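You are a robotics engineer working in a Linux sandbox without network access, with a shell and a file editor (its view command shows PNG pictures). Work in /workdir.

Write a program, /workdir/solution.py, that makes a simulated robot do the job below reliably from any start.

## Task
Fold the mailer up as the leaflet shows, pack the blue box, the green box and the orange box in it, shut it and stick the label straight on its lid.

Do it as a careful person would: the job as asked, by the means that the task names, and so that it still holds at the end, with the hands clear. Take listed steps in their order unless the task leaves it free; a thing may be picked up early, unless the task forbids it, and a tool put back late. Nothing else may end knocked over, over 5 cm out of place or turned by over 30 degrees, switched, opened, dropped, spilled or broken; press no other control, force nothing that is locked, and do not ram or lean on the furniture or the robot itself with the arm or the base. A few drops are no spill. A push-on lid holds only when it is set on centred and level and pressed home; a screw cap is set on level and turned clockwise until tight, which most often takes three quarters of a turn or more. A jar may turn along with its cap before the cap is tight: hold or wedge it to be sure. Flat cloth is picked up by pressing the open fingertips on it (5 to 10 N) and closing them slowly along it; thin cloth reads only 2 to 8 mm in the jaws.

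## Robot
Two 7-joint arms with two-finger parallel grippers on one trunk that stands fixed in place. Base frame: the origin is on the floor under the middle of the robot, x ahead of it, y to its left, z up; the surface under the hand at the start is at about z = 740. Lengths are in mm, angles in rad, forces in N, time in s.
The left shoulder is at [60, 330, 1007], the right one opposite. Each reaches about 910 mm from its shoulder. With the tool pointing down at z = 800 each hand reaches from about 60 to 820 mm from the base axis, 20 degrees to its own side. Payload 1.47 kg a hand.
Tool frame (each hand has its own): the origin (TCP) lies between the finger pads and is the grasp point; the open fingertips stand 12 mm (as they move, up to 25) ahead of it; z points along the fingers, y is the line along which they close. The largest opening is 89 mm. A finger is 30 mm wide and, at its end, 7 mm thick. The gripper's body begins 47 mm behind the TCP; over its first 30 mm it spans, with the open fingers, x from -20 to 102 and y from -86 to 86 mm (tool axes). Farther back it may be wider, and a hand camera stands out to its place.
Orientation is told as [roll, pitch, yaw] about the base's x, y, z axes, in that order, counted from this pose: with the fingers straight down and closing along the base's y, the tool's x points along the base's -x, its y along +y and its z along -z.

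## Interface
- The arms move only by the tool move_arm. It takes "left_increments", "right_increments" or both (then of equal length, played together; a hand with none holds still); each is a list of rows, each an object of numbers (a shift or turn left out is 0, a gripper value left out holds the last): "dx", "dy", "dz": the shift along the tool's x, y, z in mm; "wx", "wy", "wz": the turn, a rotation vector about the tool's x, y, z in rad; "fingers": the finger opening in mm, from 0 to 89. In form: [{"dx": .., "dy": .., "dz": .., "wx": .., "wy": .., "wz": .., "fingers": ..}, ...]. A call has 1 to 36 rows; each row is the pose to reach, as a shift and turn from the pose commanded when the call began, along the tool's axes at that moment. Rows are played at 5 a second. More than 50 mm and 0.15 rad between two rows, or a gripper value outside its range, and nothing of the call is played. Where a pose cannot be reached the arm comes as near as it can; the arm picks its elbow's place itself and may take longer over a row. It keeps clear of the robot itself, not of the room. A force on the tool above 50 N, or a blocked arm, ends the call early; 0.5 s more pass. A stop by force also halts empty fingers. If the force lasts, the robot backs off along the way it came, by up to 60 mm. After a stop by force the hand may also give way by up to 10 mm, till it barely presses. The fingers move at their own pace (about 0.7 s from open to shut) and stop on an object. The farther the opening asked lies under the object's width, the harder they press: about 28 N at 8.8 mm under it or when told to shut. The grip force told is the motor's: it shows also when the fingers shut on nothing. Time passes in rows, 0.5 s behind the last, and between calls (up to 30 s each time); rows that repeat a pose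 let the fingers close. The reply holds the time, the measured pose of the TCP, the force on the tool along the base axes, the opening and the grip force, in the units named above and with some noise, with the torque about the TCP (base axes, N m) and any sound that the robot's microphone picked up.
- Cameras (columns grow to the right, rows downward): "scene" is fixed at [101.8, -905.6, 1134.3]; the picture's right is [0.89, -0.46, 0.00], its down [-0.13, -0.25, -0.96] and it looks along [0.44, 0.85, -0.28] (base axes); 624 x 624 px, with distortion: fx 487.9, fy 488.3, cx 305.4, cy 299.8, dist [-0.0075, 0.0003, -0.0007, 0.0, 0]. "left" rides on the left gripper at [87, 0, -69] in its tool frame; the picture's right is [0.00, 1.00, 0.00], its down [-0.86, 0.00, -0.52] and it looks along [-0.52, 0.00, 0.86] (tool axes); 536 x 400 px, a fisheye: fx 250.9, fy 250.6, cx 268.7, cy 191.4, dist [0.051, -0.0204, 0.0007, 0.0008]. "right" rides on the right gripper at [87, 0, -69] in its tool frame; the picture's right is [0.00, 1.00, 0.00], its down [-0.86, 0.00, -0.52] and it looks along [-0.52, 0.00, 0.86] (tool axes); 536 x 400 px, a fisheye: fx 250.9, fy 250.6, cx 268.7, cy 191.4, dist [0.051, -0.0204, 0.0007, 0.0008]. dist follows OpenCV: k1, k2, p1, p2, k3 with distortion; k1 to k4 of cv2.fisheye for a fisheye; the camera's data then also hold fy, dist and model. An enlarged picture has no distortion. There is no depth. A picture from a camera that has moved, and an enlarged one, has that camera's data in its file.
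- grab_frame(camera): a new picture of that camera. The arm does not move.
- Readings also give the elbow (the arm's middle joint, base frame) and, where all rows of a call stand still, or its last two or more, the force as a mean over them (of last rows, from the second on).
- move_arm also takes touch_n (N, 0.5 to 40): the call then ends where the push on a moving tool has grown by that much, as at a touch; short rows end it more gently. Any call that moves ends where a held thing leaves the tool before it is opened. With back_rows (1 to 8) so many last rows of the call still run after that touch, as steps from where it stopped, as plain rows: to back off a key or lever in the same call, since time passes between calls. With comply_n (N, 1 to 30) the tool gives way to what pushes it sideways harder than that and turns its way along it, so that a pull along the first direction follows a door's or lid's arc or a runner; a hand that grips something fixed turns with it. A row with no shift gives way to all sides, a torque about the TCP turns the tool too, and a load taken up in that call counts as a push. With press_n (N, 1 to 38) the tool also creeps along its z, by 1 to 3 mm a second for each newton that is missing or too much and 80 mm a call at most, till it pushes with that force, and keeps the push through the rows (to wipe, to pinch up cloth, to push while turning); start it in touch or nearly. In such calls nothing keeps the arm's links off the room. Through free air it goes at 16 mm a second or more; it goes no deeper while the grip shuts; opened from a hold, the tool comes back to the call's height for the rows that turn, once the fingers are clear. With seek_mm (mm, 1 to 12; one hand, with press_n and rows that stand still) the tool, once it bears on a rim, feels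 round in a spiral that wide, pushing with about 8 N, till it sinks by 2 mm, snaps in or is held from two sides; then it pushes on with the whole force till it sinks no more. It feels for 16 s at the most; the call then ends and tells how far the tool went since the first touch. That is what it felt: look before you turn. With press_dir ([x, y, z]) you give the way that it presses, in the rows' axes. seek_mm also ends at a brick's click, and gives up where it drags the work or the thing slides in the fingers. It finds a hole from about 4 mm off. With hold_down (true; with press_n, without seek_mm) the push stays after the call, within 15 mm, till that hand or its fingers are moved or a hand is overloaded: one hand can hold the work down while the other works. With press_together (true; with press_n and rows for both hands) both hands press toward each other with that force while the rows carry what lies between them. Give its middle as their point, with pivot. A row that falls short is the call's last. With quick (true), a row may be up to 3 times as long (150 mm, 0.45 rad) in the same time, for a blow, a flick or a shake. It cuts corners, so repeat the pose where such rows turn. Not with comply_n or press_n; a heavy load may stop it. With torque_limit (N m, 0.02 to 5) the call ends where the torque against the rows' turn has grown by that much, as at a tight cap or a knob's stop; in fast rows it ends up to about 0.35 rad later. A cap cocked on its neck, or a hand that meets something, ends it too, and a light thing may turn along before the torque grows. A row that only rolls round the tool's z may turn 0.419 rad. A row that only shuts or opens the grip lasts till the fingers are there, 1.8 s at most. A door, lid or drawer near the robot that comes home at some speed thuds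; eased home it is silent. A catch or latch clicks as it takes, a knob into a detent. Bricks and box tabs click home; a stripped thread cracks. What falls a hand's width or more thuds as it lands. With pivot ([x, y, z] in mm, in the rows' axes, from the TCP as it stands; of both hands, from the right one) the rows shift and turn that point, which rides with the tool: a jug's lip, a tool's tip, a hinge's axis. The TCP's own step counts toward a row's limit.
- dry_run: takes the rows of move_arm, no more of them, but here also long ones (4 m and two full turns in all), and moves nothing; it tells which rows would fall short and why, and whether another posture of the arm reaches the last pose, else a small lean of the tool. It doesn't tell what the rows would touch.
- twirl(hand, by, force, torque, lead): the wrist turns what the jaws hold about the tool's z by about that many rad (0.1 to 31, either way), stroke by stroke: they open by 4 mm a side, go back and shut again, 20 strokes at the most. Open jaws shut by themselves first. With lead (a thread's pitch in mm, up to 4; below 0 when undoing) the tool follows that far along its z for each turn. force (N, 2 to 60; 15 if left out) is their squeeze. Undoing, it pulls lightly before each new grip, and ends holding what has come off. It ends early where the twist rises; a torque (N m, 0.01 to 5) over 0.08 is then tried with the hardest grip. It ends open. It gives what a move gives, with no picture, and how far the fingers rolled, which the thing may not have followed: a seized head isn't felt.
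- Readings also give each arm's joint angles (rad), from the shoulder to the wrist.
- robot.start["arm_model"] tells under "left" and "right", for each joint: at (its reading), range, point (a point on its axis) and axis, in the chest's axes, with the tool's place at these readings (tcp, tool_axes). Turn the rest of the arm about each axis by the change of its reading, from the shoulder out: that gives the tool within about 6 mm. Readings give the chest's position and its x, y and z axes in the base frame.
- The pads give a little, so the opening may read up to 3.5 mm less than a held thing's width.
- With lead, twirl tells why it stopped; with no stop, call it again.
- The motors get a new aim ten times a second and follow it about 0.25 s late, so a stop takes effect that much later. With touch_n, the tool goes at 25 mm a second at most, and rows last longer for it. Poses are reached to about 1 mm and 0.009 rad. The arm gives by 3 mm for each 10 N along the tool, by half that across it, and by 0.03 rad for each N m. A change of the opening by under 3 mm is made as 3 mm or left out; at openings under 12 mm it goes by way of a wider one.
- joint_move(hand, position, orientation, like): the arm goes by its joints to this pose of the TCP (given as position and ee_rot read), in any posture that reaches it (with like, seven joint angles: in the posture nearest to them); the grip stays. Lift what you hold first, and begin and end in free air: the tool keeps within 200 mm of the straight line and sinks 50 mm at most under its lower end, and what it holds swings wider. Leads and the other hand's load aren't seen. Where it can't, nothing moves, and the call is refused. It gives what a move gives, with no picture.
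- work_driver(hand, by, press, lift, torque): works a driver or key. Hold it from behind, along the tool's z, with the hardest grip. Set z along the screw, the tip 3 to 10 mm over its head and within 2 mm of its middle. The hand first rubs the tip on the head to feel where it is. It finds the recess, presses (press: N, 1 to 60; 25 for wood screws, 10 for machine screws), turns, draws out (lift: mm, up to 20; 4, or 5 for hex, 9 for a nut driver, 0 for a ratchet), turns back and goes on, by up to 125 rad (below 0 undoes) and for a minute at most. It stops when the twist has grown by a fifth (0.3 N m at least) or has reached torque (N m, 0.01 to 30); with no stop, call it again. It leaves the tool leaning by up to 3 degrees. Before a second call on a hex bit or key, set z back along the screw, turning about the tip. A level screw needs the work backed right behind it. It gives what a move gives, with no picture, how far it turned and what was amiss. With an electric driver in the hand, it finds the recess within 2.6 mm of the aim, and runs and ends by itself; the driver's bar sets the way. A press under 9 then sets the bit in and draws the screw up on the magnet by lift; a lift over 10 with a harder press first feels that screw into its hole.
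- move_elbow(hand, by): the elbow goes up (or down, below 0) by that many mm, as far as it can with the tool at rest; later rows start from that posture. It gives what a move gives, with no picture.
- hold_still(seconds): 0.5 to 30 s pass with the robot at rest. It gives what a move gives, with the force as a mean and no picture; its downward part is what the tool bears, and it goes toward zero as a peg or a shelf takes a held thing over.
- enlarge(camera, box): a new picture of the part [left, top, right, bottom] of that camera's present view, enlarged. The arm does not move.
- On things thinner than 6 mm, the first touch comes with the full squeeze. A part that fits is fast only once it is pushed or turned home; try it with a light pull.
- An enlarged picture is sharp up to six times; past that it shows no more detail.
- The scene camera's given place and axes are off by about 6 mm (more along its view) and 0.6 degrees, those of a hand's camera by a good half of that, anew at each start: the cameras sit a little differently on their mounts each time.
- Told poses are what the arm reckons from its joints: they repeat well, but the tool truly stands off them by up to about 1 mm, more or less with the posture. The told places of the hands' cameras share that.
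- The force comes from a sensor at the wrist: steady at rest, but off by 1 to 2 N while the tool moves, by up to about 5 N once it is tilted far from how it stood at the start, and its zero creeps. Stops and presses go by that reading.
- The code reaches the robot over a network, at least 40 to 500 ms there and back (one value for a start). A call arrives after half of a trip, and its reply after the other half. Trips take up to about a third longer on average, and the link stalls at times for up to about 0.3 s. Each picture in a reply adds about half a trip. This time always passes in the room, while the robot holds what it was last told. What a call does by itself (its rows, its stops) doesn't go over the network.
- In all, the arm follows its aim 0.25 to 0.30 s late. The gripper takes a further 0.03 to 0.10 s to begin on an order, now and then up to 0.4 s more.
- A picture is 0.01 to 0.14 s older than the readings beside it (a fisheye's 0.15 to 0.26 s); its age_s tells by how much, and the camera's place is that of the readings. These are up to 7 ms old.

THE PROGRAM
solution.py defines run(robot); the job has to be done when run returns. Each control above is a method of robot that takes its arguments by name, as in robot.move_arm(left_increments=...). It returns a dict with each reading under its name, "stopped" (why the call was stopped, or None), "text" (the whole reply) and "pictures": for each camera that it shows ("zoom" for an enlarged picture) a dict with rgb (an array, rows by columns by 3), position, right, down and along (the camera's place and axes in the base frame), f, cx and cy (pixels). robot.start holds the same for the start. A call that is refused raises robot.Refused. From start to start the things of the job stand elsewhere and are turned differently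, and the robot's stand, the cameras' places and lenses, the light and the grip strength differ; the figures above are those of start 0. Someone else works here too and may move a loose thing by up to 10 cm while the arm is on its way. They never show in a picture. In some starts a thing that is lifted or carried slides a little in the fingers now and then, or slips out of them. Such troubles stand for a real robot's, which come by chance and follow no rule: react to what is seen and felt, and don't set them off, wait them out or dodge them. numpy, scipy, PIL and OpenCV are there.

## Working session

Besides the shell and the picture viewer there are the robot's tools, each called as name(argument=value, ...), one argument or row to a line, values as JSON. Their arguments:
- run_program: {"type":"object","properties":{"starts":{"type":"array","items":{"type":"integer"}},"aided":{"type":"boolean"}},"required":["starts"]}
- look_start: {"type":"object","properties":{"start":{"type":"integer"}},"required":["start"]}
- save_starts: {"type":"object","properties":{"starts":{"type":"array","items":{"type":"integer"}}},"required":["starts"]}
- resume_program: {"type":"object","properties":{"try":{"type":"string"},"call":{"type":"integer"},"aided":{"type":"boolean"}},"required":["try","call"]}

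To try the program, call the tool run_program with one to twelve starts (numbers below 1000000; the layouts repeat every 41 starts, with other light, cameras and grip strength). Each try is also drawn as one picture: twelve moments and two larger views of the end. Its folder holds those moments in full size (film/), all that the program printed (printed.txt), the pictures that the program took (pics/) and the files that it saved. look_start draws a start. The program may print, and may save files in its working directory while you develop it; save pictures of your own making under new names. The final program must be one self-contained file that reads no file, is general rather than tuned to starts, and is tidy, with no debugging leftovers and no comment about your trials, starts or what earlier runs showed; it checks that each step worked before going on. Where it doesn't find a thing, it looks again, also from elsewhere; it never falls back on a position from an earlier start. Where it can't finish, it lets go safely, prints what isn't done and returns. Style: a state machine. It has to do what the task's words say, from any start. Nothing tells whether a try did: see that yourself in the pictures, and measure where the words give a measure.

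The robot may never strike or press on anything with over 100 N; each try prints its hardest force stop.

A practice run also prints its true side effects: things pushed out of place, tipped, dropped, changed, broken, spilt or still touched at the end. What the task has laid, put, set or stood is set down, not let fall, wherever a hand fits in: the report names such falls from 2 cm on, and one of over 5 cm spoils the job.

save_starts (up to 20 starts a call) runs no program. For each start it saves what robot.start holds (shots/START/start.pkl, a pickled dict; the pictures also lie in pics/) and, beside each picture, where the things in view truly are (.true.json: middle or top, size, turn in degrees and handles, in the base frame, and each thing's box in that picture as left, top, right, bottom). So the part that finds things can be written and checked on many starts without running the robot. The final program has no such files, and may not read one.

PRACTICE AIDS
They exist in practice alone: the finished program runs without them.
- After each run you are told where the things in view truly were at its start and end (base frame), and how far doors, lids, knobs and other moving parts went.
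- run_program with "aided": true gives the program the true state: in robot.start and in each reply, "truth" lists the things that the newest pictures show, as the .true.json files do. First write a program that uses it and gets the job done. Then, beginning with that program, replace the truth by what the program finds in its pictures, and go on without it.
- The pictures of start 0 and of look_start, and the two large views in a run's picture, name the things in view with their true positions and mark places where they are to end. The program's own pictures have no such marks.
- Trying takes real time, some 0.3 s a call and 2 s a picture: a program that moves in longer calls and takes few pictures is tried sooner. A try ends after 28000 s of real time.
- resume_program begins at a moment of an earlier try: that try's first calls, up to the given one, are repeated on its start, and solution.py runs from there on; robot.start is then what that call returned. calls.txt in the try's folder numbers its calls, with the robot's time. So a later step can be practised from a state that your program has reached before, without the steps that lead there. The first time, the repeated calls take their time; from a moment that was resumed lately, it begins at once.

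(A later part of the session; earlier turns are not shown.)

```bash
cd /workdir && cat dev/src/b_sight.py
```

```text
# ---------------------------------------------------------------- the mailer's blank

def rectangle(x0, x1, y0, y1):
    return [(x0, y0), (x1, y0), (x1, y1), (x0, y1)]


def make_panels():
    """name: (parent, point on the hinge, hinge axis, outline in the flat blank)."""
    ear = np.array([(90, 54.3), (133.5, 54.3), (137.5, 58.3), (137.5, 103.5), (112.5, 118), (90, 119.3)])
    wing = np.array([(82, 125), (91, 126), (100, 129), (113, 136), (126, 148), (143, 167), (143, 193), (82, 214)])
    inner = np.array([(171, -48.7), (239.5, -45.8), (239.5, 45.8), (171, 48.7)])
    tuck = [(-78, 222.1), (78, 222.1), (78, 270), (73, 281), (62, 286), (-62, 286), (-73, 281), (-78, 270)]
    panels = {'base': (None, (0, 0), X, rectangle(-93.2, 93.2, -51.5, 51.5)),
              'front': ('base', (0, -51.5), -X, rectangle(-90, 90, -122.2, -51.5)),
              'back': ('base', (0, 51.5), X, rectangle(-90, 90, 51.5, 122.4)),
              'lid': ('back', (0, 122.4), X, rectangle(-82, 82, 122.4, 222.1)),
              'tuck': ('lid', (0, 222.1), X, tuck)}
    for side, hand in HAND.items():
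        for name, parent, hinge, outline in (
                ('front ear', 'front', 90, ear * (1, -1)), ('back ear', 'back', 90, ear), ('wing', 'lid', 82, wing),
                ('outer', 'base', 93.2, rectangle(93.2, 164.3, -52.8, 52.8)),
                ('top', hand + ' outer', 164.3, rectangle(164.3, 171, -48.7, 48.7)), ('inner', hand + ' top', 171, inner)):
            panels[f'{hand} {name}'] = (parent, (side * hinge, 0), -side * Y, np.array(outline) * (side, 1))
    return panels


def sample_outline(outline, spacing=5):
    """Points along a convex outline, the outward normals there, and which of them are clear of the corners."""
    outline = np.c_[outline, np.full(len(outline), 1.5)]
    points, normals, clear = [], [], []
    for a, b in zip(outline, np.roll(outline, -1, 0)):
        length = np.linalg.norm(b - a)
        normal = np.cross(b - a, Z) / length
        for k in np.linspace(0, 1, int(length / spacing) + 1, endpoint=False):
            points.append(a + (b - a) * k)
            normals.append(normal * np.sign(normal @ (a - outline.mean(0))))
            clear.append(min(k, 1 - k) * length > 3)
    return np.array(points), np.array(normals), np.array(clear)


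PANELS = make_panels()
EDGES = {name: sample_outline(panel[3]) for name, panel in PANELS.items()}


def fold(angles):
    """Each panel's turn and shift from its place in the flat blank."""
    placed = {None: (np.eye(3), np.zeros(3))}
    for name, (parent, point, axis, _) in PANELS.items():
        R, t = placed[parent]
        if angles.get(name):
            hinge, bend = vec(*point, 1.5), turn(axis, angles[name])
            R, t = R @ bend, t + R @ (hinge - bend @ hinge)
        placed[name] = R, t
    return placed


def outlines(angles):
    placed = fold(angles)
    return {name: points @ placed[name][0].T + placed[name][1] for name, (points, _, _) in EDGES.items()}


# ---------------------------------------------------------------- pictures

CAMERA_PLACE = vec(87, 0, -69)
CAMERA_AXES = np.array([(0, 1, 0), (-0.855, 0, -0.518), (-0.518, 0, 0.855)])
MOUNT_SPREAD = vec(4, 4, 4, 0.006, 0.006, 0.006)


def lookup(image, pixels, fill=0):
    flat = pixels.reshape(-1, pixels.shape[-2], 2).astype(np.float32)
    found = cv2.remap(image.astype(np.float32), flat, None, cv2.INTER_LINEAR, borderValue=fill)
    return found.reshape(pixels.shape[:-1])


class View:
    """A hand camera's picture, white-balanced on the gripper's own body and sorted by colour."""

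    def __init__(self, picture, hand, gap, mount):
        self.hand, self.mount = hand, mount
        self.place = picture['position'] - TABLE_Z * Z
        self.axes = np.array([picture[key] for key in ('right', 'down', 'along')])
        self.focal, self.centre = vec(picture['f'], picture['fy']), vec(picture['cx'], picture['cy'])
        self.dist = picture['dist']
        rgb = cv2.GaussianBlur(picture['rgb'].astype(np.float32), (0, 0), 0.7) + 2
        body = rgb[-25:, 140:-140].reshape(-1, 3)
        log = np.log(rgb / np.median(body / body[:, 1:2], 0))
        self.grey = np.exp(log.mean(2))
        self.red, self.blue = log[..., 0] - log[..., 1], log[..., 2] - log[..., 1]
        self.valid = self.open_field(gap)
        self.table = self.coloured((-0.36, -0.035), (-0.1, 0.22))
        self.level = np.median(self.grey[self.table]) if self.table.any() else 100
        self.table &= (self.grey > 0.45 * self.level) & (self.grey < 1.7 * self.level)
        self.card = self.coloured((-0.03, 0.42), (-0.6, -0.15))

    def coloured(self, red, blue):
        return self.valid & (self.red > red[0]) & (self.red < red[1]) & (self.blue > blue[0]) & (self.blue < blue[1])

    def open_field(self, gap):
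        """The part of the picture that neither the lens's rim nor the gripper hides."""
        mask = np.zeros(self.grey.shape, np.uint8)
        cv2.circle(mask, tuple(self.centre.astype(int).tolist()), 285, 1, -1)
        tip = reach(gap)
        parts = [[(x, side * y, z) for x in (-17, 17) for y, z in (
            (gap / 2 - 1, tip + 1), (gap / 2 + 13, tip + 1), (gap / 2 + 14, tip - 30), (gap / 2 - 1, tip - 50),
            (gap / 2 + 36, tip - 50), (gap / 2 + 36, -70), (12, -70))] for side in (1, -1)]
        parts.append([(x, y, z) for x in (-22, 22) for y in np.linspace(-50, 50, 7) for z in (-45, -90)])
        for part in parts:
            pixels = self.lens((np.array(part) - CAMERA_PLACE) @ CAMERA_AXES.T)
            cv2.fillConvexPoly(mask, cv2.convexHull(pixels.astype(np.int32)), 0)
        return mask > 0

    def lens(self, rays):
        radius = np.hypot(rays[..., 0], rays[..., 1]) + 1e-9
        angle = np.minimum(np.arctan2(radius, rays[..., 2]), 1.7)
        bent = angle * np.polyval([*self.dist[::-1], 1], angle ** 2)
        return rays[..., :2] * (bent / radius)[..., None] * self.focal + self.centre

    def project(self, points, mount=None):
        """Pixels of points in the table frame; `mount` corrects the camera's told place and axes."""
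        mount = self.mount if mount is None else mount
        rays = (points - self.place) @ self.axes.T - mount[:3]
        return self.lens(rays - np.cross(mount[3:], rays))

    def moved(self, origin, R):
        """The same picture, with places told in another frame."""
        view = copy.copy(self)
        view.place, view.axes = (self.place - origin) @ R, self.axes @ R
        return view

    def flat(self, image, grid, z=0.0):
        """An image's values at a grid of places on a level plane."""
        return lookup(image, self.project(grid + z * Z))


class Map:
    """A square grid over the table."""

    def __init__(self, x0, x1, y0, y1, cell):
        self.corner, self.cell = vec(x0, y0), cell
        x, y = np.meshgrid(np.arange(x0, x1, cell), np.arange(y0, y1, cell))
        self.grid = np.stack([x, y, 0 * x], -1).astype(float)

    def cells(self, points):
        return (points[..., :2] - self.corner) / self.cell

    def paint(self, polygons):
        image = np.zeros(self.grid.shape[:2], np.uint8)
        for polygon in polygons:
            cv2.fillPoly(image, [np.round(self.cells(polygon) * 16).astype(np.int32)], 1, shift=4)
        return image

    def match(self, evidence, stencil, yaws):
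        """The frame at which a stencil (a function of the yaw, centred) best fits the evidence, and its score."""
        best = -np.inf, None
        for yaw in yaws:
            kernel = stencil(yaw).astype(np.float32)
            score = cv2.filter2D(evidence.astype(np.float32), -1, kernel / abs(kernel).sum(), borderType=cv2.BORDER_CONSTANT)
            if score.max() > best[0]:
                best = score.max(), Frame(*self.grid.reshape(-1, 3)[score.argmax(), :2], yaw)
        return best


def crossings(profile, offsets, level):
    """Where each profile (a row) falls through its level, nearest to offset 0; nan where it does not."""
    high = profile - level
    falls = (high[:, :-1] > 0) & (high[:, 1:] <= 0)
    spots = offsets[:-1] + (offsets[1] - offsets[0]) * high[:, :-1] / np.where(falls, high[:, :-1] - high[:, 1:], 1)
    spots = np.where(falls, spots, np.inf)
    found = spots[np.arange(len(spots)), abs(spots).argmin(1)]
    return np.where(np.isfinite(found), found, np.nan)


def unit(v):
    return v / (np.linalg.norm(v, axis=-1, keepdims=True) + 1e-9)


# ---------------------------------------------------------------- finding the mailer

AROUND = Map(-400, 401, -400, 401, 5)


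def shadow(area, eye, shapes):
    """The cells of a map that shapes hide from an eye."""
    return area.paint([eye + (p - eye) * eye[2] / np.maximum(eye[2] - p[:, 2:], 80) for p in shapes])


def spot_mailer(views, angles, guess=None, anyhow=False):
    """How well the mailer shows and its rough place, from its silhouette as the cameras throw it on the table."""
    area = Map(100, 950, -600, 600, 5)
    evidence = np.clip(sum(view.flat(2.0 * view.card - view.valid, area.grid) for view in views), -1, 1)
    shapes = list(outlines(angles).values())
    eye = views[0].place - (guess or Frame(*views[0].place[:2], 0)).origin

    def stencil(yaw):
        inside = shadow(AROUND, eye, [shape @ turn(Z, yaw).T for shape in shapes])
        ring = cv2.dilate(inside, np.ones((9, 9), np.uint8)) - inside
        return inside / inside.sum() - ring / ring.sum()

    return area.match(evidence, stencil, np.arange(-180, 180, 4) if anyhow or not guess else guess.yaw + np.arange(-24, 25, 3))


def telltale(eye, angles, other):
    """Cells round the mailer that it hides from an eye only at these angles (+1), or only at the other ones (-1)."""
    a, b = (shadow(AROUND, eye, outlines(each).values()) for each in (angles, other))
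    only_a, only_b = (cv2.erode(np.uint8(cells), np.ones((3, 3), np.uint8)) for cells in (a > b, b > a))
    return only_a - only_b.astype(float)


def mailer_edges(view, frame, angles, span):
    """Points of the blank that show against the table, with where the picture has them and their normals there."""
    placed, found = fold(angles), []
    cover = np.zeros(view.card.shape, np.uint8)
    for shape in outlines(angles).values():
        cv2.fillPoly(cover, [np.round(view.project(frame.points(shape)) * 16).astype(np.int32)], 1, shift=4)
    offsets = np.arange(-span, span + 0.1, 0.5)
    for name, (points, normals, clear) in EDGES.items():
        R, t = placed[name]

        def pixels(p):
            return view.project(frame.points(p @ R.T + t))

        points, normals = points[clear], normals[clear]
        middle = pixels(points)
        along = unit(pixels(points + np.cross(normals, Z)) - middle)
        out = np.c_[along[:, 1], -along[:, 0]]
        out *= np.sign(((pixels(points + normals) - middle) * out).sum(1))[:, None]
        points = points + 1.5 * Z * np.sign(((pixels(points + Z) - middle) * out).sum(1))[:, None]
        middle = pixels(points)
        spot = crossings(lookup(view.red - view.blue, middle[:, None] + offsets[:, None] * out[:, None]), offsets, 0.2)
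        edge = middle + np.nan_to_num(spot)[:, None] * out
        good = (np.isfinite(spot) & (lookup(cover, middle + 3 * out) + lookup(cover, middle + 6 * out) == 0)
                & (lookup(view.card, edge - 3.5 * out) > 0.5) & (lookup(view.table, edge + 4 * out) > 0.3))
        if good.any():
            found.append((view, name, points[good], edge[good], out[good]))
    return found


def fit_mailer(views, frame, angles, free=(), calibrate=False):
    """Refine the mailer's place, the `free` hinge angles and, if asked, the cameras' mounts, on its edges.

    Gives the place, the angles and the number of edge points that agree.
    """
    mounts = {view.hand: view.mount for view in views} if calibrate else {}
    expected = vec(*[angles.get(name, 0) for name in free])
    state = np.r_[frame, 0, expected, np.ravel(list(mounts.values()))]

    def unpack(state):
        return (Frame(*state[:3]), {**angles, **dict(zip(free, state[4:]))},
                dict(zip(mounts, state[4 + len(free):].reshape(-1, 6))))

    def misses(state, edges):
        frame, angles, trial = unpack(state)
        placed, errors = fold(angles), []
        for view in views:
            mine = [edge for edge in edges if edge[0] is view]
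            if mine:
                points = np.vstack([p @ placed[name][0].T + placed[name][1] for _, name, p, _, _ in mine])
                seen, out = (np.vstack([edge[i] for edge in mine]) for i in (3, 4))
                errors.append(((view.project(frame.points(points), trial.get(view.hand)) - seen) * out).sum(1) + state[3])
        return np.concatenate(errors)

    def residuals(state, edges, scale):
        errors = misses(state, edges) / scale
        return np.r_[np.sign(errors) * np.sqrt(np.log1p(errors ** 2)), 3 * state[3], (state[4:4 + len(free)] - expected) / 15,
                     (state[4 + len(free):].reshape(-1, 6) / MOUNT_SPREAD).ravel()]

    for span, scale in ((14, 4), (8, 2), (5, 1), (3.5, 0.7)):
        edges = [edge for view in views for edge in mailer_edges(view, *unpack(state)[:2], span)]
        if sum(len(edge[2]) for edge in edges) < 20:
            return frame, angles, 0
        state = least_squares(residuals, state, args=(edges, scale), x_scale='jac', max_nfev=12).x
        for hand, mount in unpack(state)[2].items():
            mounts[hand][:] = mount
    return (*unpack(state)[:2], int((abs(misses(state, edges)) < 1.2).sum()))


def outlook(target, bearing, elevation, distance):
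    return target + distance * vec(cos(bearing) * cos(elevation), sin(bearing) * cos(elevation), sin(elevation))


def looking(target, bearing, elevation, distance):
    """Pose whose camera looks at a target from a bearing, with the open fingers on the far side."""
    R = leaning(bearing, 58.8 - elevation, bearing - 180)
    return Pose(outlook(target, bearing, elevation, distance) - R @ CAMERA_PLACE, R, 89)


# ---------------------------------------------------------------- finding the boxes, the label and free room

BOXES = {'green': (vec(70, 40, 16), (-0.6, -0.8)),
         'orange': (vec(60, 38, 16), (1.0, 0.0)),
         'blue': (vec(84, 42, 17), (-0.5, 0.87))}
LABEL_Z = 60.0
BEARINGS = np.array([(cos(a), sin(a)) for a in range(0, 360, 15)])


def patches(image, area):
    """The places of each box-sized patch that stands out of an image at some level."""
    for level in (0.12, 0.19, 0.27, 0.36):
        mask = cv2.morphologyEx((image > level).astype(np.uint8), cv2.MORPH_OPEN, np.ones((2, 2), np.uint8))
        for bridge in (24, 16):
            joined = cv2.dilate(mask, np.ones((int(bridge / area.cell),) * 2, np.uint8))
            _, blobs, stats, _ = cv2.connectedComponentsWithStats(joined)
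            for blob in np.flatnonzero((stats[:, 4] * area.cell ** 2 > 2500) & (stats[:, 4] * area.cell ** 2 < 12000)):
                points = area.grid[(blobs == blob) & (mask > 0)][:, :2] - area.cell / 2
                if len(points) * area.cell ** 2 > 500:
                    yield points


def spot_box(view, name, area, floor=0.0):
    """How well a box shows (lower is better), its frame and its extents there: it may lie on a long side."""
    size, hue = BOXES[name]
    level, best = floor + 12, (np.inf, None, None)
    band = np.array([(x, y, floor + size[2]) for x in range(-24, 25, 4) for y in (-4, 0, 4)])
    for points in patches(view.flat(view.valid * (hue[0] * view.red + hue[1] * view.blue), area.grid, level), area):
        support = (points @ BEARINGS.T).max(0) + area.cell / 2
        centre, sides, slant = cv2.minAreaRect(points.astype(np.float32))
        for extents in (size, size[[0, 2, 1]]):
            corners = np.array(list(itertools.product((-0.5, 0.5), (-0.5, 0.5), (0, 1)))) * extents + floor * Z

            def misses(state):
                rays = Frame(*state[:3]).points(corners) - view.place
                thrown = view.place + rays * (level - view.place[2]) / rays[:, 2:]
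                return np.r_[(thrown[:, :2] @ BEARINGS.T).max(0) + state[3] - support, 2.5 * state[3]]

            fit = least_squares(misses, (*centre, slant + 90 * (sides[1] > sides[0]), 0), max_nfev=10)
            frame = Frame(*fit.x[:3])
            white = np.median(lookup(np.hypot(view.red, view.blue), view.project(frame.points(band)))) < 0.15
            error = np.sqrt(np.mean(fit.fun ** 2)) + (0 if white and extents is size else 1.5)
            if error < best[0]:
                best = error, frame, extents
    return best


def spot_label(view, area, level=LABEL_Z):
    """The frame of the label (y from the barcode to the address) that lies at a level, or None."""
    white = view.coloured((-0.09, 0.12), (-0.14, 0.1)) & (view.grey > 1.25 * view.level)
    stamp = Map(-60, 61, -60, 61, area.cell)

    def stencil(yaw):
        x, y, _ = np.moveaxis(stamp.grid @ turn(Z, yaw), -1, 0)
        paper, code = (abs(x) < 28) & (abs(y) < 38), (abs(x) < 18) & (abs(y + 20) < 7)
        margin = paper & ((abs(x) > 22) | (abs(y + 6) < 4) | (abs(y + 35) < 3) | (abs(y - 23) < 3))
        ring = ~paper & (abs(x) < 36) & (y > -46) & ((y < 38) | ((y < 44) & (abs(x) > 23)))
        return margin / margin.sum() - 0.8 * ring / ring.sum() - 0.2 * code / code.sum()

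    score, frame = area.match(view.flat(white, area.grid, level), stencil, np.arange(-180, 180, 6))
    if score < 0.3:
        return None
    points, normals, clear = sample_outline(rectangle(-28, 28, -38, 38), 2.5)
    keep = clear & ((points[:, 1] < 37) | (abs(points[:, 0]) > 22))
    points, normals = points[keep] * (1, 1, 0) + level * Z, normals[keep]
    for span in (7, 4):
        offsets = np.arange(-span, span + 0.1, 0.25)
        profile = lookup(view.grey, view.project(frame.points(points[:, None] + offsets[:, None] * normals[:, None])))
        bright, dark = profile[:, :len(offsets) // 2 + 4].max(1), profile[:, -1]
        spot = crossings(profile, offsets, (bright + dark)[:, None] / 2)
        good = np.isfinite(spot) & (bright > 1.2 * dark)
        if good.sum() < 30:
            return None
        seen = frame.points(points[good] + spot[good, None] * normals[good])
        fit = least_squares(lambda v: ((Frame(*v[:3]).local(seen) - points[good]) * normals[good]).sum(1) - v[3],
                            (*frame, 0), loss='cauchy', f_scale=0.5)
        frame = Frame(*fit.x[:3])
    return frame if (abs(fit.fun) < 1).sum() >= 30 else None


def footprint(frame, x0, x1, y0, y1):
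    return frame.points([(*corner, 0) for corner in rectangle(x0, x1, y0, y1)])


def box_footprint(frame, extents, margin=0):
    x, y = extents[:2] / 2 + margin
    return footprint(frame, -x, x, -y, y)


def box_outline(frame, extents):
    return sample_outline(box_footprint(frame, extents)[:, :2])[0]


ROOM = Map(100, 1000, -700, 700, 5)


def distances(blocked):
    """For each cell of ROOM, how far the nearest blocked cell is."""
    return ROOM.cell * cv2.distanceTransform((blocked == 0).astype(np.uint8), cv2.DIST_L2, 5)


def obstacles(views, loose, label):
    """Cells of ROOM that hold something other than bare table and the `loose` footprints.

    Near the robot the pictures show what lies below the table's edge, so there only the trunk and the feeder count.
    """
    bare, seen = (sum(view.flat(getattr(view, kind), ROOM.grid) for view in views) for kind in ('table', 'valid'))
    known = cv2.dilate(ROOM.paint(loose), np.ones((5, 5), np.uint8))
    blocked = (bare <= 0.34 * seen) & (known == 0) & (ROOM.grid[..., 0] > 380)
    blocked = cv2.morphologyEx(blocked.astype(np.uint8), cv2.MORPH_OPEN, np.ones((2, 2), np.uint8))
    return blocked | ROOM.paint([footprint(label, -38, 38, -38, 115)]) | (ROOM.grid[..., 0] < 180)
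```

```bash
cd /workdir && cat dev/src/c_plan.py
```

```text
# ---------------------------------------------------------------- poses at the mailer, told for its right side

class Flap(NamedTuple):
    """A flap that lies flat: a point of its hinge, the bearing of its free edge, its length, the camera's turn."""
    hinge: tuple
    bearing: float
    length: float
    camera: float

    @property
    def out(self):
        return vec(cos(self.bearing), sin(self.bearing), 0)

    def along(self, angle):
        return self.out * cos(angle) + Z * sin(angle)

    def under(self, angle):
        return self.out * sin(angle) - Z * cos(angle)

    def hooked(self, angle, lean, bite):
        """An open finger's pad bears on the free edge."""
        return tips(vec(*self.hinge, 0) + self.along(angle) * (self.length - bite),
                    leaning(self.bearing, lean, self.camera), 70, self.out)

    def pushed(self, angle, lean):
        """The shut fingers bear on the underside."""
        R, low = leaning(self.bearing, lean, self.camera), self.lowest
        edge = vec(*self.hinge, 1.5) + self.along(angle) * self.length + 1.5 * self.under(angle)
        depth = np.interp(angle, (low, low + 30), (14, 21))
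        if angle + lean < 90:
            return tips(edge + depth * R[:, 2] + self.along(-lean) * np.interp(angle + lean, (45, 75), (8.5, 11.5)), R)
        return poke(edge - self.along(angle) * depth, self.under(angle), R)

    @property
    def lowest(self):
        """The angle from which shut fingers get under the edge."""
        return np.degrees(np.arcsin(19 / self.length))

    @property
    def handle(self):
        """The fingers hold the flap upright."""
        return tips(vec(*self.hinge, self.length - 23.5), aim(self.camera))


class Fold(NamedTuple):
    """How a flat flap is folded: card springs back, so it is bent far past the angle at which it is to rest."""
    flap: Flap
    bite: float
    leans: tuple
    bend: float
    dwell: float
    rest: float
    held_at: tuple
    holds: tuple


FOLDS = {'front': Fold(Flap((40, -51.5), -90, 71, 180), 10, (20, 8), 144, 8, 86, (-30, 30), ((135, 0), (90, 0), (180, 270))),
         'tuck': Fold(Flap((30, 222.1), 90, 64, 180), 10, (8,), 120, 0, 59, (-40, 160), ((225, 0), (225, 90), (270, 180))),
         'back ear': Fold(Flap((90, 81), 0, 47.5, 90), 6, (26,), 170, 2, 90, (-20, 20), ((180, 0), (180, 270)))}
BACK_HINGE, LID_HINGE, TUCK_HINGE = vec(0, 51.5, 1.5), vec(0, 51.5, 72.4), vec(0, 51.5, 172.1)


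def front_grip(angle):
    return tips(vec(40, -51.5 - 46 * cos(angle), 1.5 + 46 * sin(angle)), aim(180, 15, angle - 90))


def round_front_ear(angle, clear=1.5):
    """Upright shut fingers behind the ear of the standing front wall."""
    normal, R = vec(sin(angle), -cos(angle), 0), aim(90)
    return tips(vec(90 + 34 * cos(angle), -51.5 + 34 * sin(angle), 32) + normal * (clear - (FINGERS @ R.T @ normal).min()), R)


def tuck_grip(back):
    """The upright tuck flap as a handle for the lid and the back wall, which stand at an angle."""
    return FOLDS['tuck'].flap.handle.shift(0, 170.6 * (cos(back) - 1), 170.6 * sin(back))


def back_ear_grip(back):
    return tips(vec(90, 29, 26), aim(90, 0, -26)).about(BACK_HINGE, turn(X, back - 90))


def under_strip(x, z):
    return tips(vec(x, 12, z), aim(90, 35))


def behind_strip(angle):
    """Shut fingers raise the straight side strip."""
    point = vec(93.2 + 134 * cos(angle), 12, 1.5 + 134 * sin(angle))
    return tips(point + np.interp(angle, (10, 55), (16, 6)) * vec(sin(angle), 0, -cos(angle)), aim(90, 35, -26 * angle / 80))


def on_inner_wall(angle):
    """Shut fingers bend the inner wall over the top of the upright outer wall."""
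    normal = vec(cos(angle), 0, sin(angle))
    point = vec(93.2 - 6.7 * sin(angle / 2) - 48 * sin(angle), 12, 72.6 + 6.7 * cos(angle / 2) + 48 * cos(angle))
    return poke(point + 1.5 * normal, normal, aim(90, np.interp(angle, (0, 90), (35, 0)), -26))


def over_side(x, z, outer=97):
    """One pad on the inner wall, the other outside the outer wall."""
    return tips(vec(x, 16, z), aim(90, 0, -26), outer - x, -X)


def side_grip(y, z, lean):
    return tips(vec(90, y, z), aim(90, 0, -lean))


def behind_tuck(angle):
    along, normal = vec(0, -sin(angle), cos(angle)), vec(0, cos(angle), sin(angle))
    return stroke(TUCK_HINGE + 35 * X + 64 * along, along, normal, 16, aim(90, 10, -np.interp(angle, (30, 150), (0, 42))))


def behind_wing(angle, clear=0):
    along, normal = vec(cos(angle), -sin(angle), 0), vec(sin(angle), cos(angle), 0)
    return stroke(vec(82, 51.5, 125) + 61 * along + clear * normal, along, normal, 18, leaning(-30, 75, -30))


def on_rim(depth):
    return tips(vec(90.5, 22, 74 - depth), aim(90, 55), 30, -X)


def lid_point(angle, distance):
    """A point of the lid's outer face; the upright lid has the angle 0."""
    return LID_HINGE + turn(X, angle) @ vec(0, 1.5, distance)


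def behind_lid(point, lean, gap):
    return tips(point, aim(180, 0, lean), gap, Y)


def astride_lid(angle):
    """One pad on the lid, the other on the tuck flap, which is bent in so far that it clears the front wall."""
    on_lid = lid_point(angle, np.interp(angle, (0, 45), (78, 65)))
    on_tuck = LID_HINGE + turn(X, angle) @ (99.7 * Z + turn(X, 114) @ vec(0, 1.5, 40))
    span = on_lid - on_tuck
    return behind_lid(on_lid, -np.degrees(np.arctan2(span[2], span[1])), np.linalg.norm(span))


def on_lid(angle):
    return poke(lid_point(angle, 86), turn(X, angle) @ Y, aim(180, 0, -8))


# ---------------------------------------------------------------- poses at a box and at the label, in their frames

def box_grip(extents):
    """Across the box's width, near its top, leaning toward the camera so that the hand clears the upright lid."""
    return tips(vec(0, 0, extents[2] - 9), aim(0, -12), extents[1]).jaws(extents[1] - 4)


LABEL_BEND, LABEL_TILT = vec(0, -15, LABEL_Z), turn(X, -25)


def label_grip(camera, swing):
    """On the label's overhanging end, which the pads bend up. The hand may be swung round in their plane."""
    R = turn(X, 90) @ turn(Y, swing) @ turn(Z, camera) @ DOWN
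    return tips(vec(0, -27 - 8 * abs(sin(swing)), LABEL_Z), R).about(LABEL_BEND, LABEL_TILT)


# ---------------------------------------------------------------- room to work

PIVOT = vec(0, 45, 0)
BLANK = list(outlines({}).values())
BLANK_POINTS = np.vstack(BLANK)[::3]


def clearance(room, points):
    return lookup(room, ROOM.cells(np.atleast_2d(points)))


def work_place(room):
    """Where the blank is folded: lid away from the robot, within reach of both hands, with room beside the strips."""
    hands = sample_outline(rectangle(-350, 350, -95, 55), 15)[0]
    points = np.vstack([BLANK_POINTS, hands[hands[:, 0] > 0], hands * (0.8, 1, 1), (30, 330, 0)])
    places = [Frame(410, y, -90) for y in range(95, 250, 10)]
    return max(places, key=lambda place: min(clearance(room, place.points(points)).min(), 12) - place.y / 200)


def route(start, goal, room):
    """Frames that slide and turn the flat blank to a goal, well clear of everything fixed."""
    def frames(via, swing, shares):
        knots = np.c_[[ends[0], via, via, ends[1]], start.yaw + swing * vec(0, *shares, 1)]
        gone = np.r_[0, np.cumsum(np.linalg.norm(np.diff(knots, axis=0) * (1, 1, 4.5), axis=1) + 1e-3)]
        steps = np.linspace(0, gone[-1], int(gone[-1] / 30) + 2)
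        pivots = [Frame(*pivot) for pivot in zip(*(np.interp(steps, gone, column) for column in knots.T))]
        return [Frame(*pivot.points(-PIVOT)[:2], pivot.yaw) for pivot in pivots]

    def cost(path):
        points = np.array([frame.points(BLANK_POINTS) for frame in path])
        near = np.maximum(0, 30 - clearance(room, points).min(1))
        return len(path) + (near ** 2).sum() / 40 + np.maximum(0, points[..., 1].max() - 340) / 10

    ends = [frame.points(PIVOT)[:2] for frame in (start, goal)]
    short = wrap(goal.yaw - start.yaw)
    vias = [np.mean(ends, 0), *itertools.product(range(440, 561, 60), range(-40, 201, 60))]
    swings = [short, short - 360 * np.sign(short)] if abs(short) > 100 else [short]
    return min((frames(via, swing, shares) for via in vias for swing in swings
                for shares in ((0.5, 0.5), (0, 1), (0, 0), (1, 1), (0.2, 0.8))), key=cost)


def swept(path):
    """Distances from all that the blank and the fingers pass over on a route and at its end."""
    start, goal = path[0], path[-1]
    shapes = [frame.points(shape) for frame in path for shape in BLANK]
    shapes += [footprint(start, -75, 75, -165, 330), footprint(goal, -290, 290, -130, 125), footprint(goal, -140, 140, -165, 330)]
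    return distances(np.max([ROOM.paint([shape]) for shape in shapes], 0))


def parking_place(used, room, others, more):
    """A frame at which a box is out of the way and easy to take up again, if possible with room left for `more`."""
    def spread(places, count):
        for place in places:
            if not count or spread(places[(abs(places - place) >= (110, 70)).any(1)], count - 1) is not None:
                return place
        return None

    x, y, _ = np.moveaxis(ROOM.grid, -1, 0)
    regions = cv2.connectedComponents(((room > 20) & (x > 385)).astype(np.uint8))[1]
    table = regions == np.bincount(regions[(used == 0) & (regions > 0)]).argmax()
    free = table & (used > 12) & (ROOM.paint([box_footprint(*box, 26) for box in others]) == 0)
    fits = cv2.erode(free.astype(np.uint8), np.ones((9, 17), np.uint8)) & (np.hypot(x - 60, y - 330) < 680)
    places = ROOM.grid[::2, ::2][fits[::2, ::2] > 0][:, :2]
    places = places[np.argsort(np.linalg.norm(places - (600, 300), axis=1))]
    for count in range(more, -1, -1):
        place = spread(places, count)
        if place is not None:
            return Frame(*place, 0)
    raise Trouble('there is no room to put a box aside')
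```

```bash
cd /workdir && sed -n 1,330p dev/src/d_job.py
```

```text
# ---------------------------------------------------------------- the job

SLOTS = {'green': 47, 'orange': -46, 'blue': 0}
LABEL_SPOT = Frame(20, 0, 0)
LID_Z = 72.0


class Job:
    """What is known about the things on the table, and the steps that work on them."""

    def __init__(self, robot):
        self.robot, self.hands = robot, Hands(robot)
        self.mounts = {hand: np.zeros(6) for hand in OTHER}
        self.mailer = self.label = self.room = self.goal = None
        self.angles, self.boxes, self.packed = {}, {}, []
        self.carrier = None

    # ------------------------------------------------------------ looking

    def view(self, hand):
        self.hands.go(hand, *[self.hands.at(hand)] * 2)
        picture = self.robot.grab_frame(camera=hand)['pictures'][hand]
        return View(picture, hand, self.hands.gap(hand), self.mounts[hand])

    def look(self, hand, target, bearing, elevation=60, distance=400):
        """A picture of a place on the table, from a bearing that counts from the robot toward the hand's side."""
        self.hands.fly(hand, self.hands.frame.into(eye(target, 180 + SIDE[hand] * bearing, elevation, distance)))
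        return self.view(hand)

    def measure(self, views, free=()):
        """Update the mailer's place and the `free` angles; tells whether the pictures show it well enough."""
        score, rough = spot_mailer(views, self.angles, self.mailer)
        frame, angles, support = fit_mailer(views, rough, self.angles, free)
        if score < 0.45 or support < 35:
            return False
        self.mailer = self.hands.frame = frame
        self.angles = angles
        return True

    def locate(self, hand, free=(), alone=True):
        """Find the mailer where it now is; the hands' poses count in its frame from here on."""
        if alone:
            self.retire(OTHER[hand])
        views = []
        for bearing in (70, 30, 110):
            target = self.mailer.points((0, 20, 30))
            views.append(self.look(hand, np.minimum(target, (540, 400, 30)), bearing))
            if self.measure(views, free):
                return views[-1]
        raise Trouble('the mailer does not show')

    def confirm(self, hand):
        """A last look from where the hand is, in case the mailer was moved."""
        before = self.mailer
        if self.measure([self.view(hand)]) and np.any(np.array(before.off(self.mailer)) > (8, 4)):
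            raise Trouble('the mailer has moved')

    def find_box(self, name, views, area=Map(200, 850, -500, 650, 2)):
        error, *found = min((spot_box(view, name, area) for view in views), key=lambda spot: spot[0])
        if error < 2.6:
            self.boxes[name] = found
        return error < 2.6

    def seek_box(self, name):
        """Look for a box round its last place, then all over the table."""
        last = [self.boxes[name][0].origin] if name in self.boxes else []
        for target in (*last, *[vec(x, y, 0) for y in (300, 60, -200) for x in (560, 380)]):
            hand = 'left' if target[1] > -60 else 'right'
            self.retire(OTHER[hand])
            if self.find_box(name, [self.look(hand, np.minimum(target, (640, 460, 0)), 0, 75, 380)]):
                return
        raise Trouble(f'the {name} box does not show')

    def find_label(self, views, area=Map(200, 850, -600, 300, 2)):
        for view in views:
            label = spot_label(view, area)
            if label:
                self.label = label
                return True
        return False

    def seek_label(self):
        """Look for the label round its last place, then all over the table."""
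        last = [self.label.origin] if self.label else []
        for target in (*last, *[vec(x, y, 0) for y in (-400, -200, 0) for x in (560, 360)]):
            for bearing, elevation in ((0, 80), (-60, 65)):
                if self.find_label([self.look('right', target + LABEL_Z * Z, bearing, elevation, 320)]):
                    return
        raise Trouble('the label does not show')

    # ------------------------------------------------------------ small moves

    def retire(self, hand):
        rest = REST._replace(p=REST.p * (1, SIDE[hand], 1))
        if np.linalg.norm(self.hands.aim[hand].p - rest.p) > 10:
            self.hands.fly(hand, self.hands.frame.into(rest))

    def easiest(self, options):
        """Of options (hand, path, ...), the one that its arm follows best, or None if all are out of reach."""
        cost, best = min(((self.hands.effort(*option[:2])[0], i) for i, option in enumerate(options)))
        return options[best] if cost < 8 else None

    def pinch(self, hand, least, most, what):
        if not least < self.hands.grip(hand, 0) < most:
            raise Trouble(f'the fingers have missed the {what}')

    def take(self, hand, pose, opening, thickness, what, *later):
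        """Come in along the fingers and grip card."""
        self.hands.fly(hand, pose.jaws(opening).back(80), pose, *later)
        self.hands.go(hand, pose.jaws(opening))
        self.pinch(hand, thickness - 2, thickness + 3, what)

    def release(self, hand, opening, distance=70):
        self.hands.grip(hand, opening)
        self.hands.go(hand, self.hands.at(hand).back(distance))

    def let_go(self):
        """Set down what is carried, open the fingers and lift both hands clear."""
        hands = self.hands
        for hand in OTHER:
            try:
                if hand == self.carrier:
                    hands.go(hand, hands.at(hand).up(8 - hands.at(hand).p[2]), step=5, touch_n=4)
                if hands.at(hand).p[2] < 250:
                    self.release(hand, min(hands.gap(hand) + 20, 89), 40)
                hands.go(hand, *[hands.over(hand, hands.at(hand), z) for z in (130, TRAVEL_Z)])
            except Trouble:
                continue
        self.carrier = None

    # ------------------------------------------------------------ making room

    def survey(self):
        """Find all things, correct the cameras' mounts on the blank's outline and map the free table."""
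        for mount in self.mounts.values():
            mount[:] = 0
        views = [self.view(hand) for hand in OTHER]
        for side, hand in HAND.items():
            self.retire(OTHER[hand])
            views.append(self.look(hand, vec(380, -200 * side, 0), 0, 88, 440))
            centre = np.minimum(spot_mailer(views, {})[1].points(PIVOT), (500, 300, 0))
            views += [self.look(hand, centre, bearing, 70, 430) for bearing in (-60, 90)]
        score, rough = spot_mailer(views, {})
        self.mailer = fit_mailer(views, rough, {}, calibrate=True)[0]
        singles = [fit_mailer([view], self.mailer, {}) for view in views[2:]]
        if score < 0.6 or sum(support > 60 and self.mailer.off(frame)[0] < 3 for frame, _, support in singles) < 5:
            raise Trouble('the pictures do not agree on the blank')
        for name in BOXES:
            if not self.find_box(name, views):
                self.seek_box(name)
        if not self.find_label(views[1:5]):
            self.retire('left')
            self.seek_label()
        loose = [self.mailer.points(shape) for shape in BLANK] + [box_footprint(*box) for box in self.boxes.values()]
        self.room = distances(obstacles(views, loose, self.label))
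        self.goal = work_place(self.room)

    def clear(self):
        """Put aside the boxes that lie where the blank has to go."""
        used = swept(route(self.mailer, self.goal, self.room))
        blocking = [name for name, box in self.boxes.items() if clearance(used, box_outline(*box)).min() < 9]
        if not blocking:
            return None
        name = max(blocking, key=lambda name: self.boxes[name][0].x)
        others = [box for other, box in self.boxes.items() if other != name]
        place = parking_place(used, self.room, others, len(blocking) - 1)
        self.hands.frame = TABLE
        self.carry(name, place, 30)
        self.boxes[name][0] = place
        return 'again'

    def carry(self, name, place, height, tilt=0, detour=0):
        """Lift a box by that height and set it down at a frame, tilted about its length, coming in from its side."""
        hands = self.hands

        def grips():
            frame, extents = self.boxes[name]
            return [hands.frame.into(frame._replace(yaw=frame.yaw + flip).out(box_grip(extents))) for flip in (0, 180)]

        def way(grip):
            extents = self.boxes[name][1]
            down = place.out(box_grip(extents).about(vec(0, 0, 0), turn(X, tilt)).up(extents[1] / 2 * abs(sin(tilt))))
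            return [grip, grip.up(height), down.shift(np.sign(grip.p[0]) * detour, 0, height), down.up(height), down]

        for _ in range(4):
            options = [(hand, way(grip)) for hand in OTHER for grip in grips()]
            best = self.easiest(options)
            if not best:
                raise Trouble(f'the {name} box is out of reach')
            hand, path = best
            self.retire(OTHER[hand])
            hands.fly(hand, hands.over(hand, path[0], 135).jaws(89), *path)
            x, y, _ = self.boxes[name][0]
            if not self.find_box(name, [self.view(hand)], Map(x - 170, x + 170, y - 170, y + 170, 1.5)):
                self.seek_box(name)
                continue
            grip = min(grips(), key=lambda grip: between(grip, path[0], 1, 0.01))
            if between(grip, path[0], 25, 0.4) == 1:
                break
        else:
            raise Trouble(f'the {name} box does not stay in view')
        width = self.boxes[name][1][1]
        hands.go(hand, grip.up(40).jaws(width + 16))
        hands.go(hand, grip.jaws(width + 16), step=10)
        if not width - 3.7 < hands.grip(hand, grip.gap) < width + 3:
            raise Trouble(f'the fingers have missed the {name} box')
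        self.carrier = hand
        _, lifted, *over, down = way(grip)
        for poses in ([lifted], over):
            hands.go(hand, *poses, step=25, angle=0.1)
            if hands.reply[hand + '_finger_force'] < 4:
                self.carrier = None
                raise Trouble(f'the {name} box has slipped from the fingers')
        hands.go(hand, down.up(22), down.up(22))
        hands.go(hand, down.up(-4), step=3, touch_n=2.5)
        self.carrier = None
        hands.grip(hand, width + 7)
        hands.go(hand, hands.at(hand).back(40), hands.at(hand).back(40).above(130))
        return hand

    # ------------------------------------------------------------ folding

    def plan_fold(self, name, sides):
        """The easiest way to fold a flat flap: who works and who holds where. None if it is out of reach."""
        fold, ways = FOLDS[name], []
        flap = fold.flap
        for holder, side, (bearing, camera) in itertools.product(OTHER, sides, fold.holds):
            hold = tips(vec(*fold.held_at, 3), leaning(bearing, 25, camera)).on(side)
            cost, posture = self.hands.effort(holder, [hold])
            for lean in fold.leans if cost < 8 else ():
                path = [pose.on(side) for pose in (
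                    flap.hooked(0, 3.5, -6), flap.hooked(58, min(lean, 14), 6),
                    flap.pushed(flap.lowest, lean).shift(*10 * flap.out), flap.pushed(fold.bend, lean))]
                total = cost + self.hands.effort(OTHER[holder], path, posture)[0] - lean / 30
                ways.append((total, len(ways), holder, hold, side, lean, path))
        return min(ways)[2:] if ways and min(ways)[0] < 8 else None

    def fold(self, name, panel, way):
        """Hold the blank down, lift a flap's edge with one pad, then bend the flap over with shut fingers."""
        holder, hold, side, lean, path = way
        hands, worker, fold = self.hands, OTHER[holder], FOLDS[name]
        flap = fold.flap

        def go(*poses, **options):
            hands.go(worker, *[pose.on(side) for pose in poses], **options)

        self.retire(worker)
        hands.fly(holder, hold.up(25))
        hands.fly(worker, hands.over(worker, path[0], 190), *path)
        self.confirm(worker)
        level = np.clip(hands.feel(worker, path[0]), -2.5, 2.5) - 0.5
        hands.press(holder, hold, 4 * flap.out * (side, 1, 1) - 27 * Z)

        def hooked(angle, bite):
            return flap.hooked(angle, np.interp(angle, (0, 58), (3.5, min(lean, 14))), bite).up(level)

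        go(*[hooked(0, bite) for bite in (-6, -2, 2, 1 + fold.bite / 2, fold.bite, fold.bite)],
           *[hooked(angle, np.interp(angle, (24, 60), (fold.bite, min(fold.bite - 1, 6))))
             for angle in (*range(3, 25, 3), *range(30, 58, 6), 58)], step=8)
        start = flap.pushed(flap.lowest, lean).shift(*10 * flap.out)
        go(hooked(48, 3), hooked(38, -10), hooked(38, -12).up(22), *[start.up(45)] * 3, start)
        go(*[flap.pushed(angle, lean) for angle in np.arange(flap.lowest, fold.bend, 8)],
           *[flap.pushed(fold.bend, lean)] * (2 + 5 * fold.dwell), step=12)
        go(*[flap.pushed(angle, lean) for angle in np.linspace(fold.bend, fold.rest - 8, 6)],
           flap.pushed(fold.rest - 8, lean).shift(*8 * flap.out).up(60))
        hands.go(worker, hands.over(worker, path[0], 190))
        bare = self.view(worker)
        hands.go(holder, hold.up(15), hold.up(100))
        place = hands.frame.points(vec(*flap.hinge, 0) * (side, 1, 1) + flap.out * (side, 1, 1) * (flap.length - 12))
        if lookup(bare.card, bare.project(place + np.mgrid[-6:7:3, -6:7:3, 0:1].reshape(3, -1).T)).mean() > 0.7:
            raise Trouble(f'the {panel} flap still lies flat')
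        self.angles[panel] = fold.rest

    def fold_ends(self):
        """Fold up the front wall and the tuck flap, and use the first as a handle to bring the blank to its work place."""
        self.locate('left')
        in_place = np.all(np.array(self.mailer.off(self.goal)) < (14, 5))
        if self.angles and not in_place:
            self.haul(min(self.angles))
            return 'again'
        for name in ('front', 'tuck'):
            way = name not in self.angles and self.plan_fold(name, (1, -1))
            if way:
                self.fold(name, name, way)
                return None if len(self.angles) == 2 and in_place else 'again'
        if len(self.angles) < 2:
            raise Trouble('the blank is out of reach')
        return None

    def grab_flap(self, hand, name, side, *later):
        """Catch a half-raised flap between the fingers and hold it upright."""
        flap = FOLDS[name].flap
        slant = 0.7 * (flap.length - 25) * cos(self.angles[name]) * flap.out
        ways = [flap.handle.shift(*slant * k).up(-4 * k).jaws(gap).on(side) for k, gap in ((1, 66), (1, 50), (0.5, 30), (0, 12))]
        self.hands.fly(hand, ways[0].up(150), ways[0], *later)
        self.confirm(hand)
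        self.hands.go(hand, *ways)
        self.pinch(hand, 1, 6, name + ' flap')

    def haul(self, name):
        """Slide the blank along its route by an upright flap, as far as one grip will do."""
        path, handle = route(self.mailer, self.goal, self.room), FOLDS[name].flap.handle.up(1.5)
        for count in (len(path), len(path) * 2 // 3 + 1, len(path) // 3 + 1):
            best = self.easiest([(hand, [self.mailer.into(frame.out(handle.on(side))) for frame in path[:count]], side)
                                 for hand in OTHER for side in (1, -1)])
            if best:
                break
        else:
            raise Trouble('no hand can slide the blank')
        hand, poses, side = best
        self.retire(OTHER[hand])
        self.grab_flap(hand, name, side, *poses)
        self.hands.go(hand, *poses, step=14, angle=0.06)
        self.mailer = path[count - 1]
        self.release(hand, 60)

    def fold_back_ear(self, side):
        self.locate(HAND[side])
        way = self.plan_fold('back ear', (side,))
        if not way:
            raise Trouble('the ear is out of reach')
        self.fold('back ear', HAND[side] + ' back ear', way)

    def hold_front(self, side, angle):
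        self.take(HAND[side], front_grip(83).on(side), 40, 3, 'front wall')
        self.hands.go(HAND[side], front_grip(angle).up(-2.5).on(side))

    def fold_front_ear(self, side):
```

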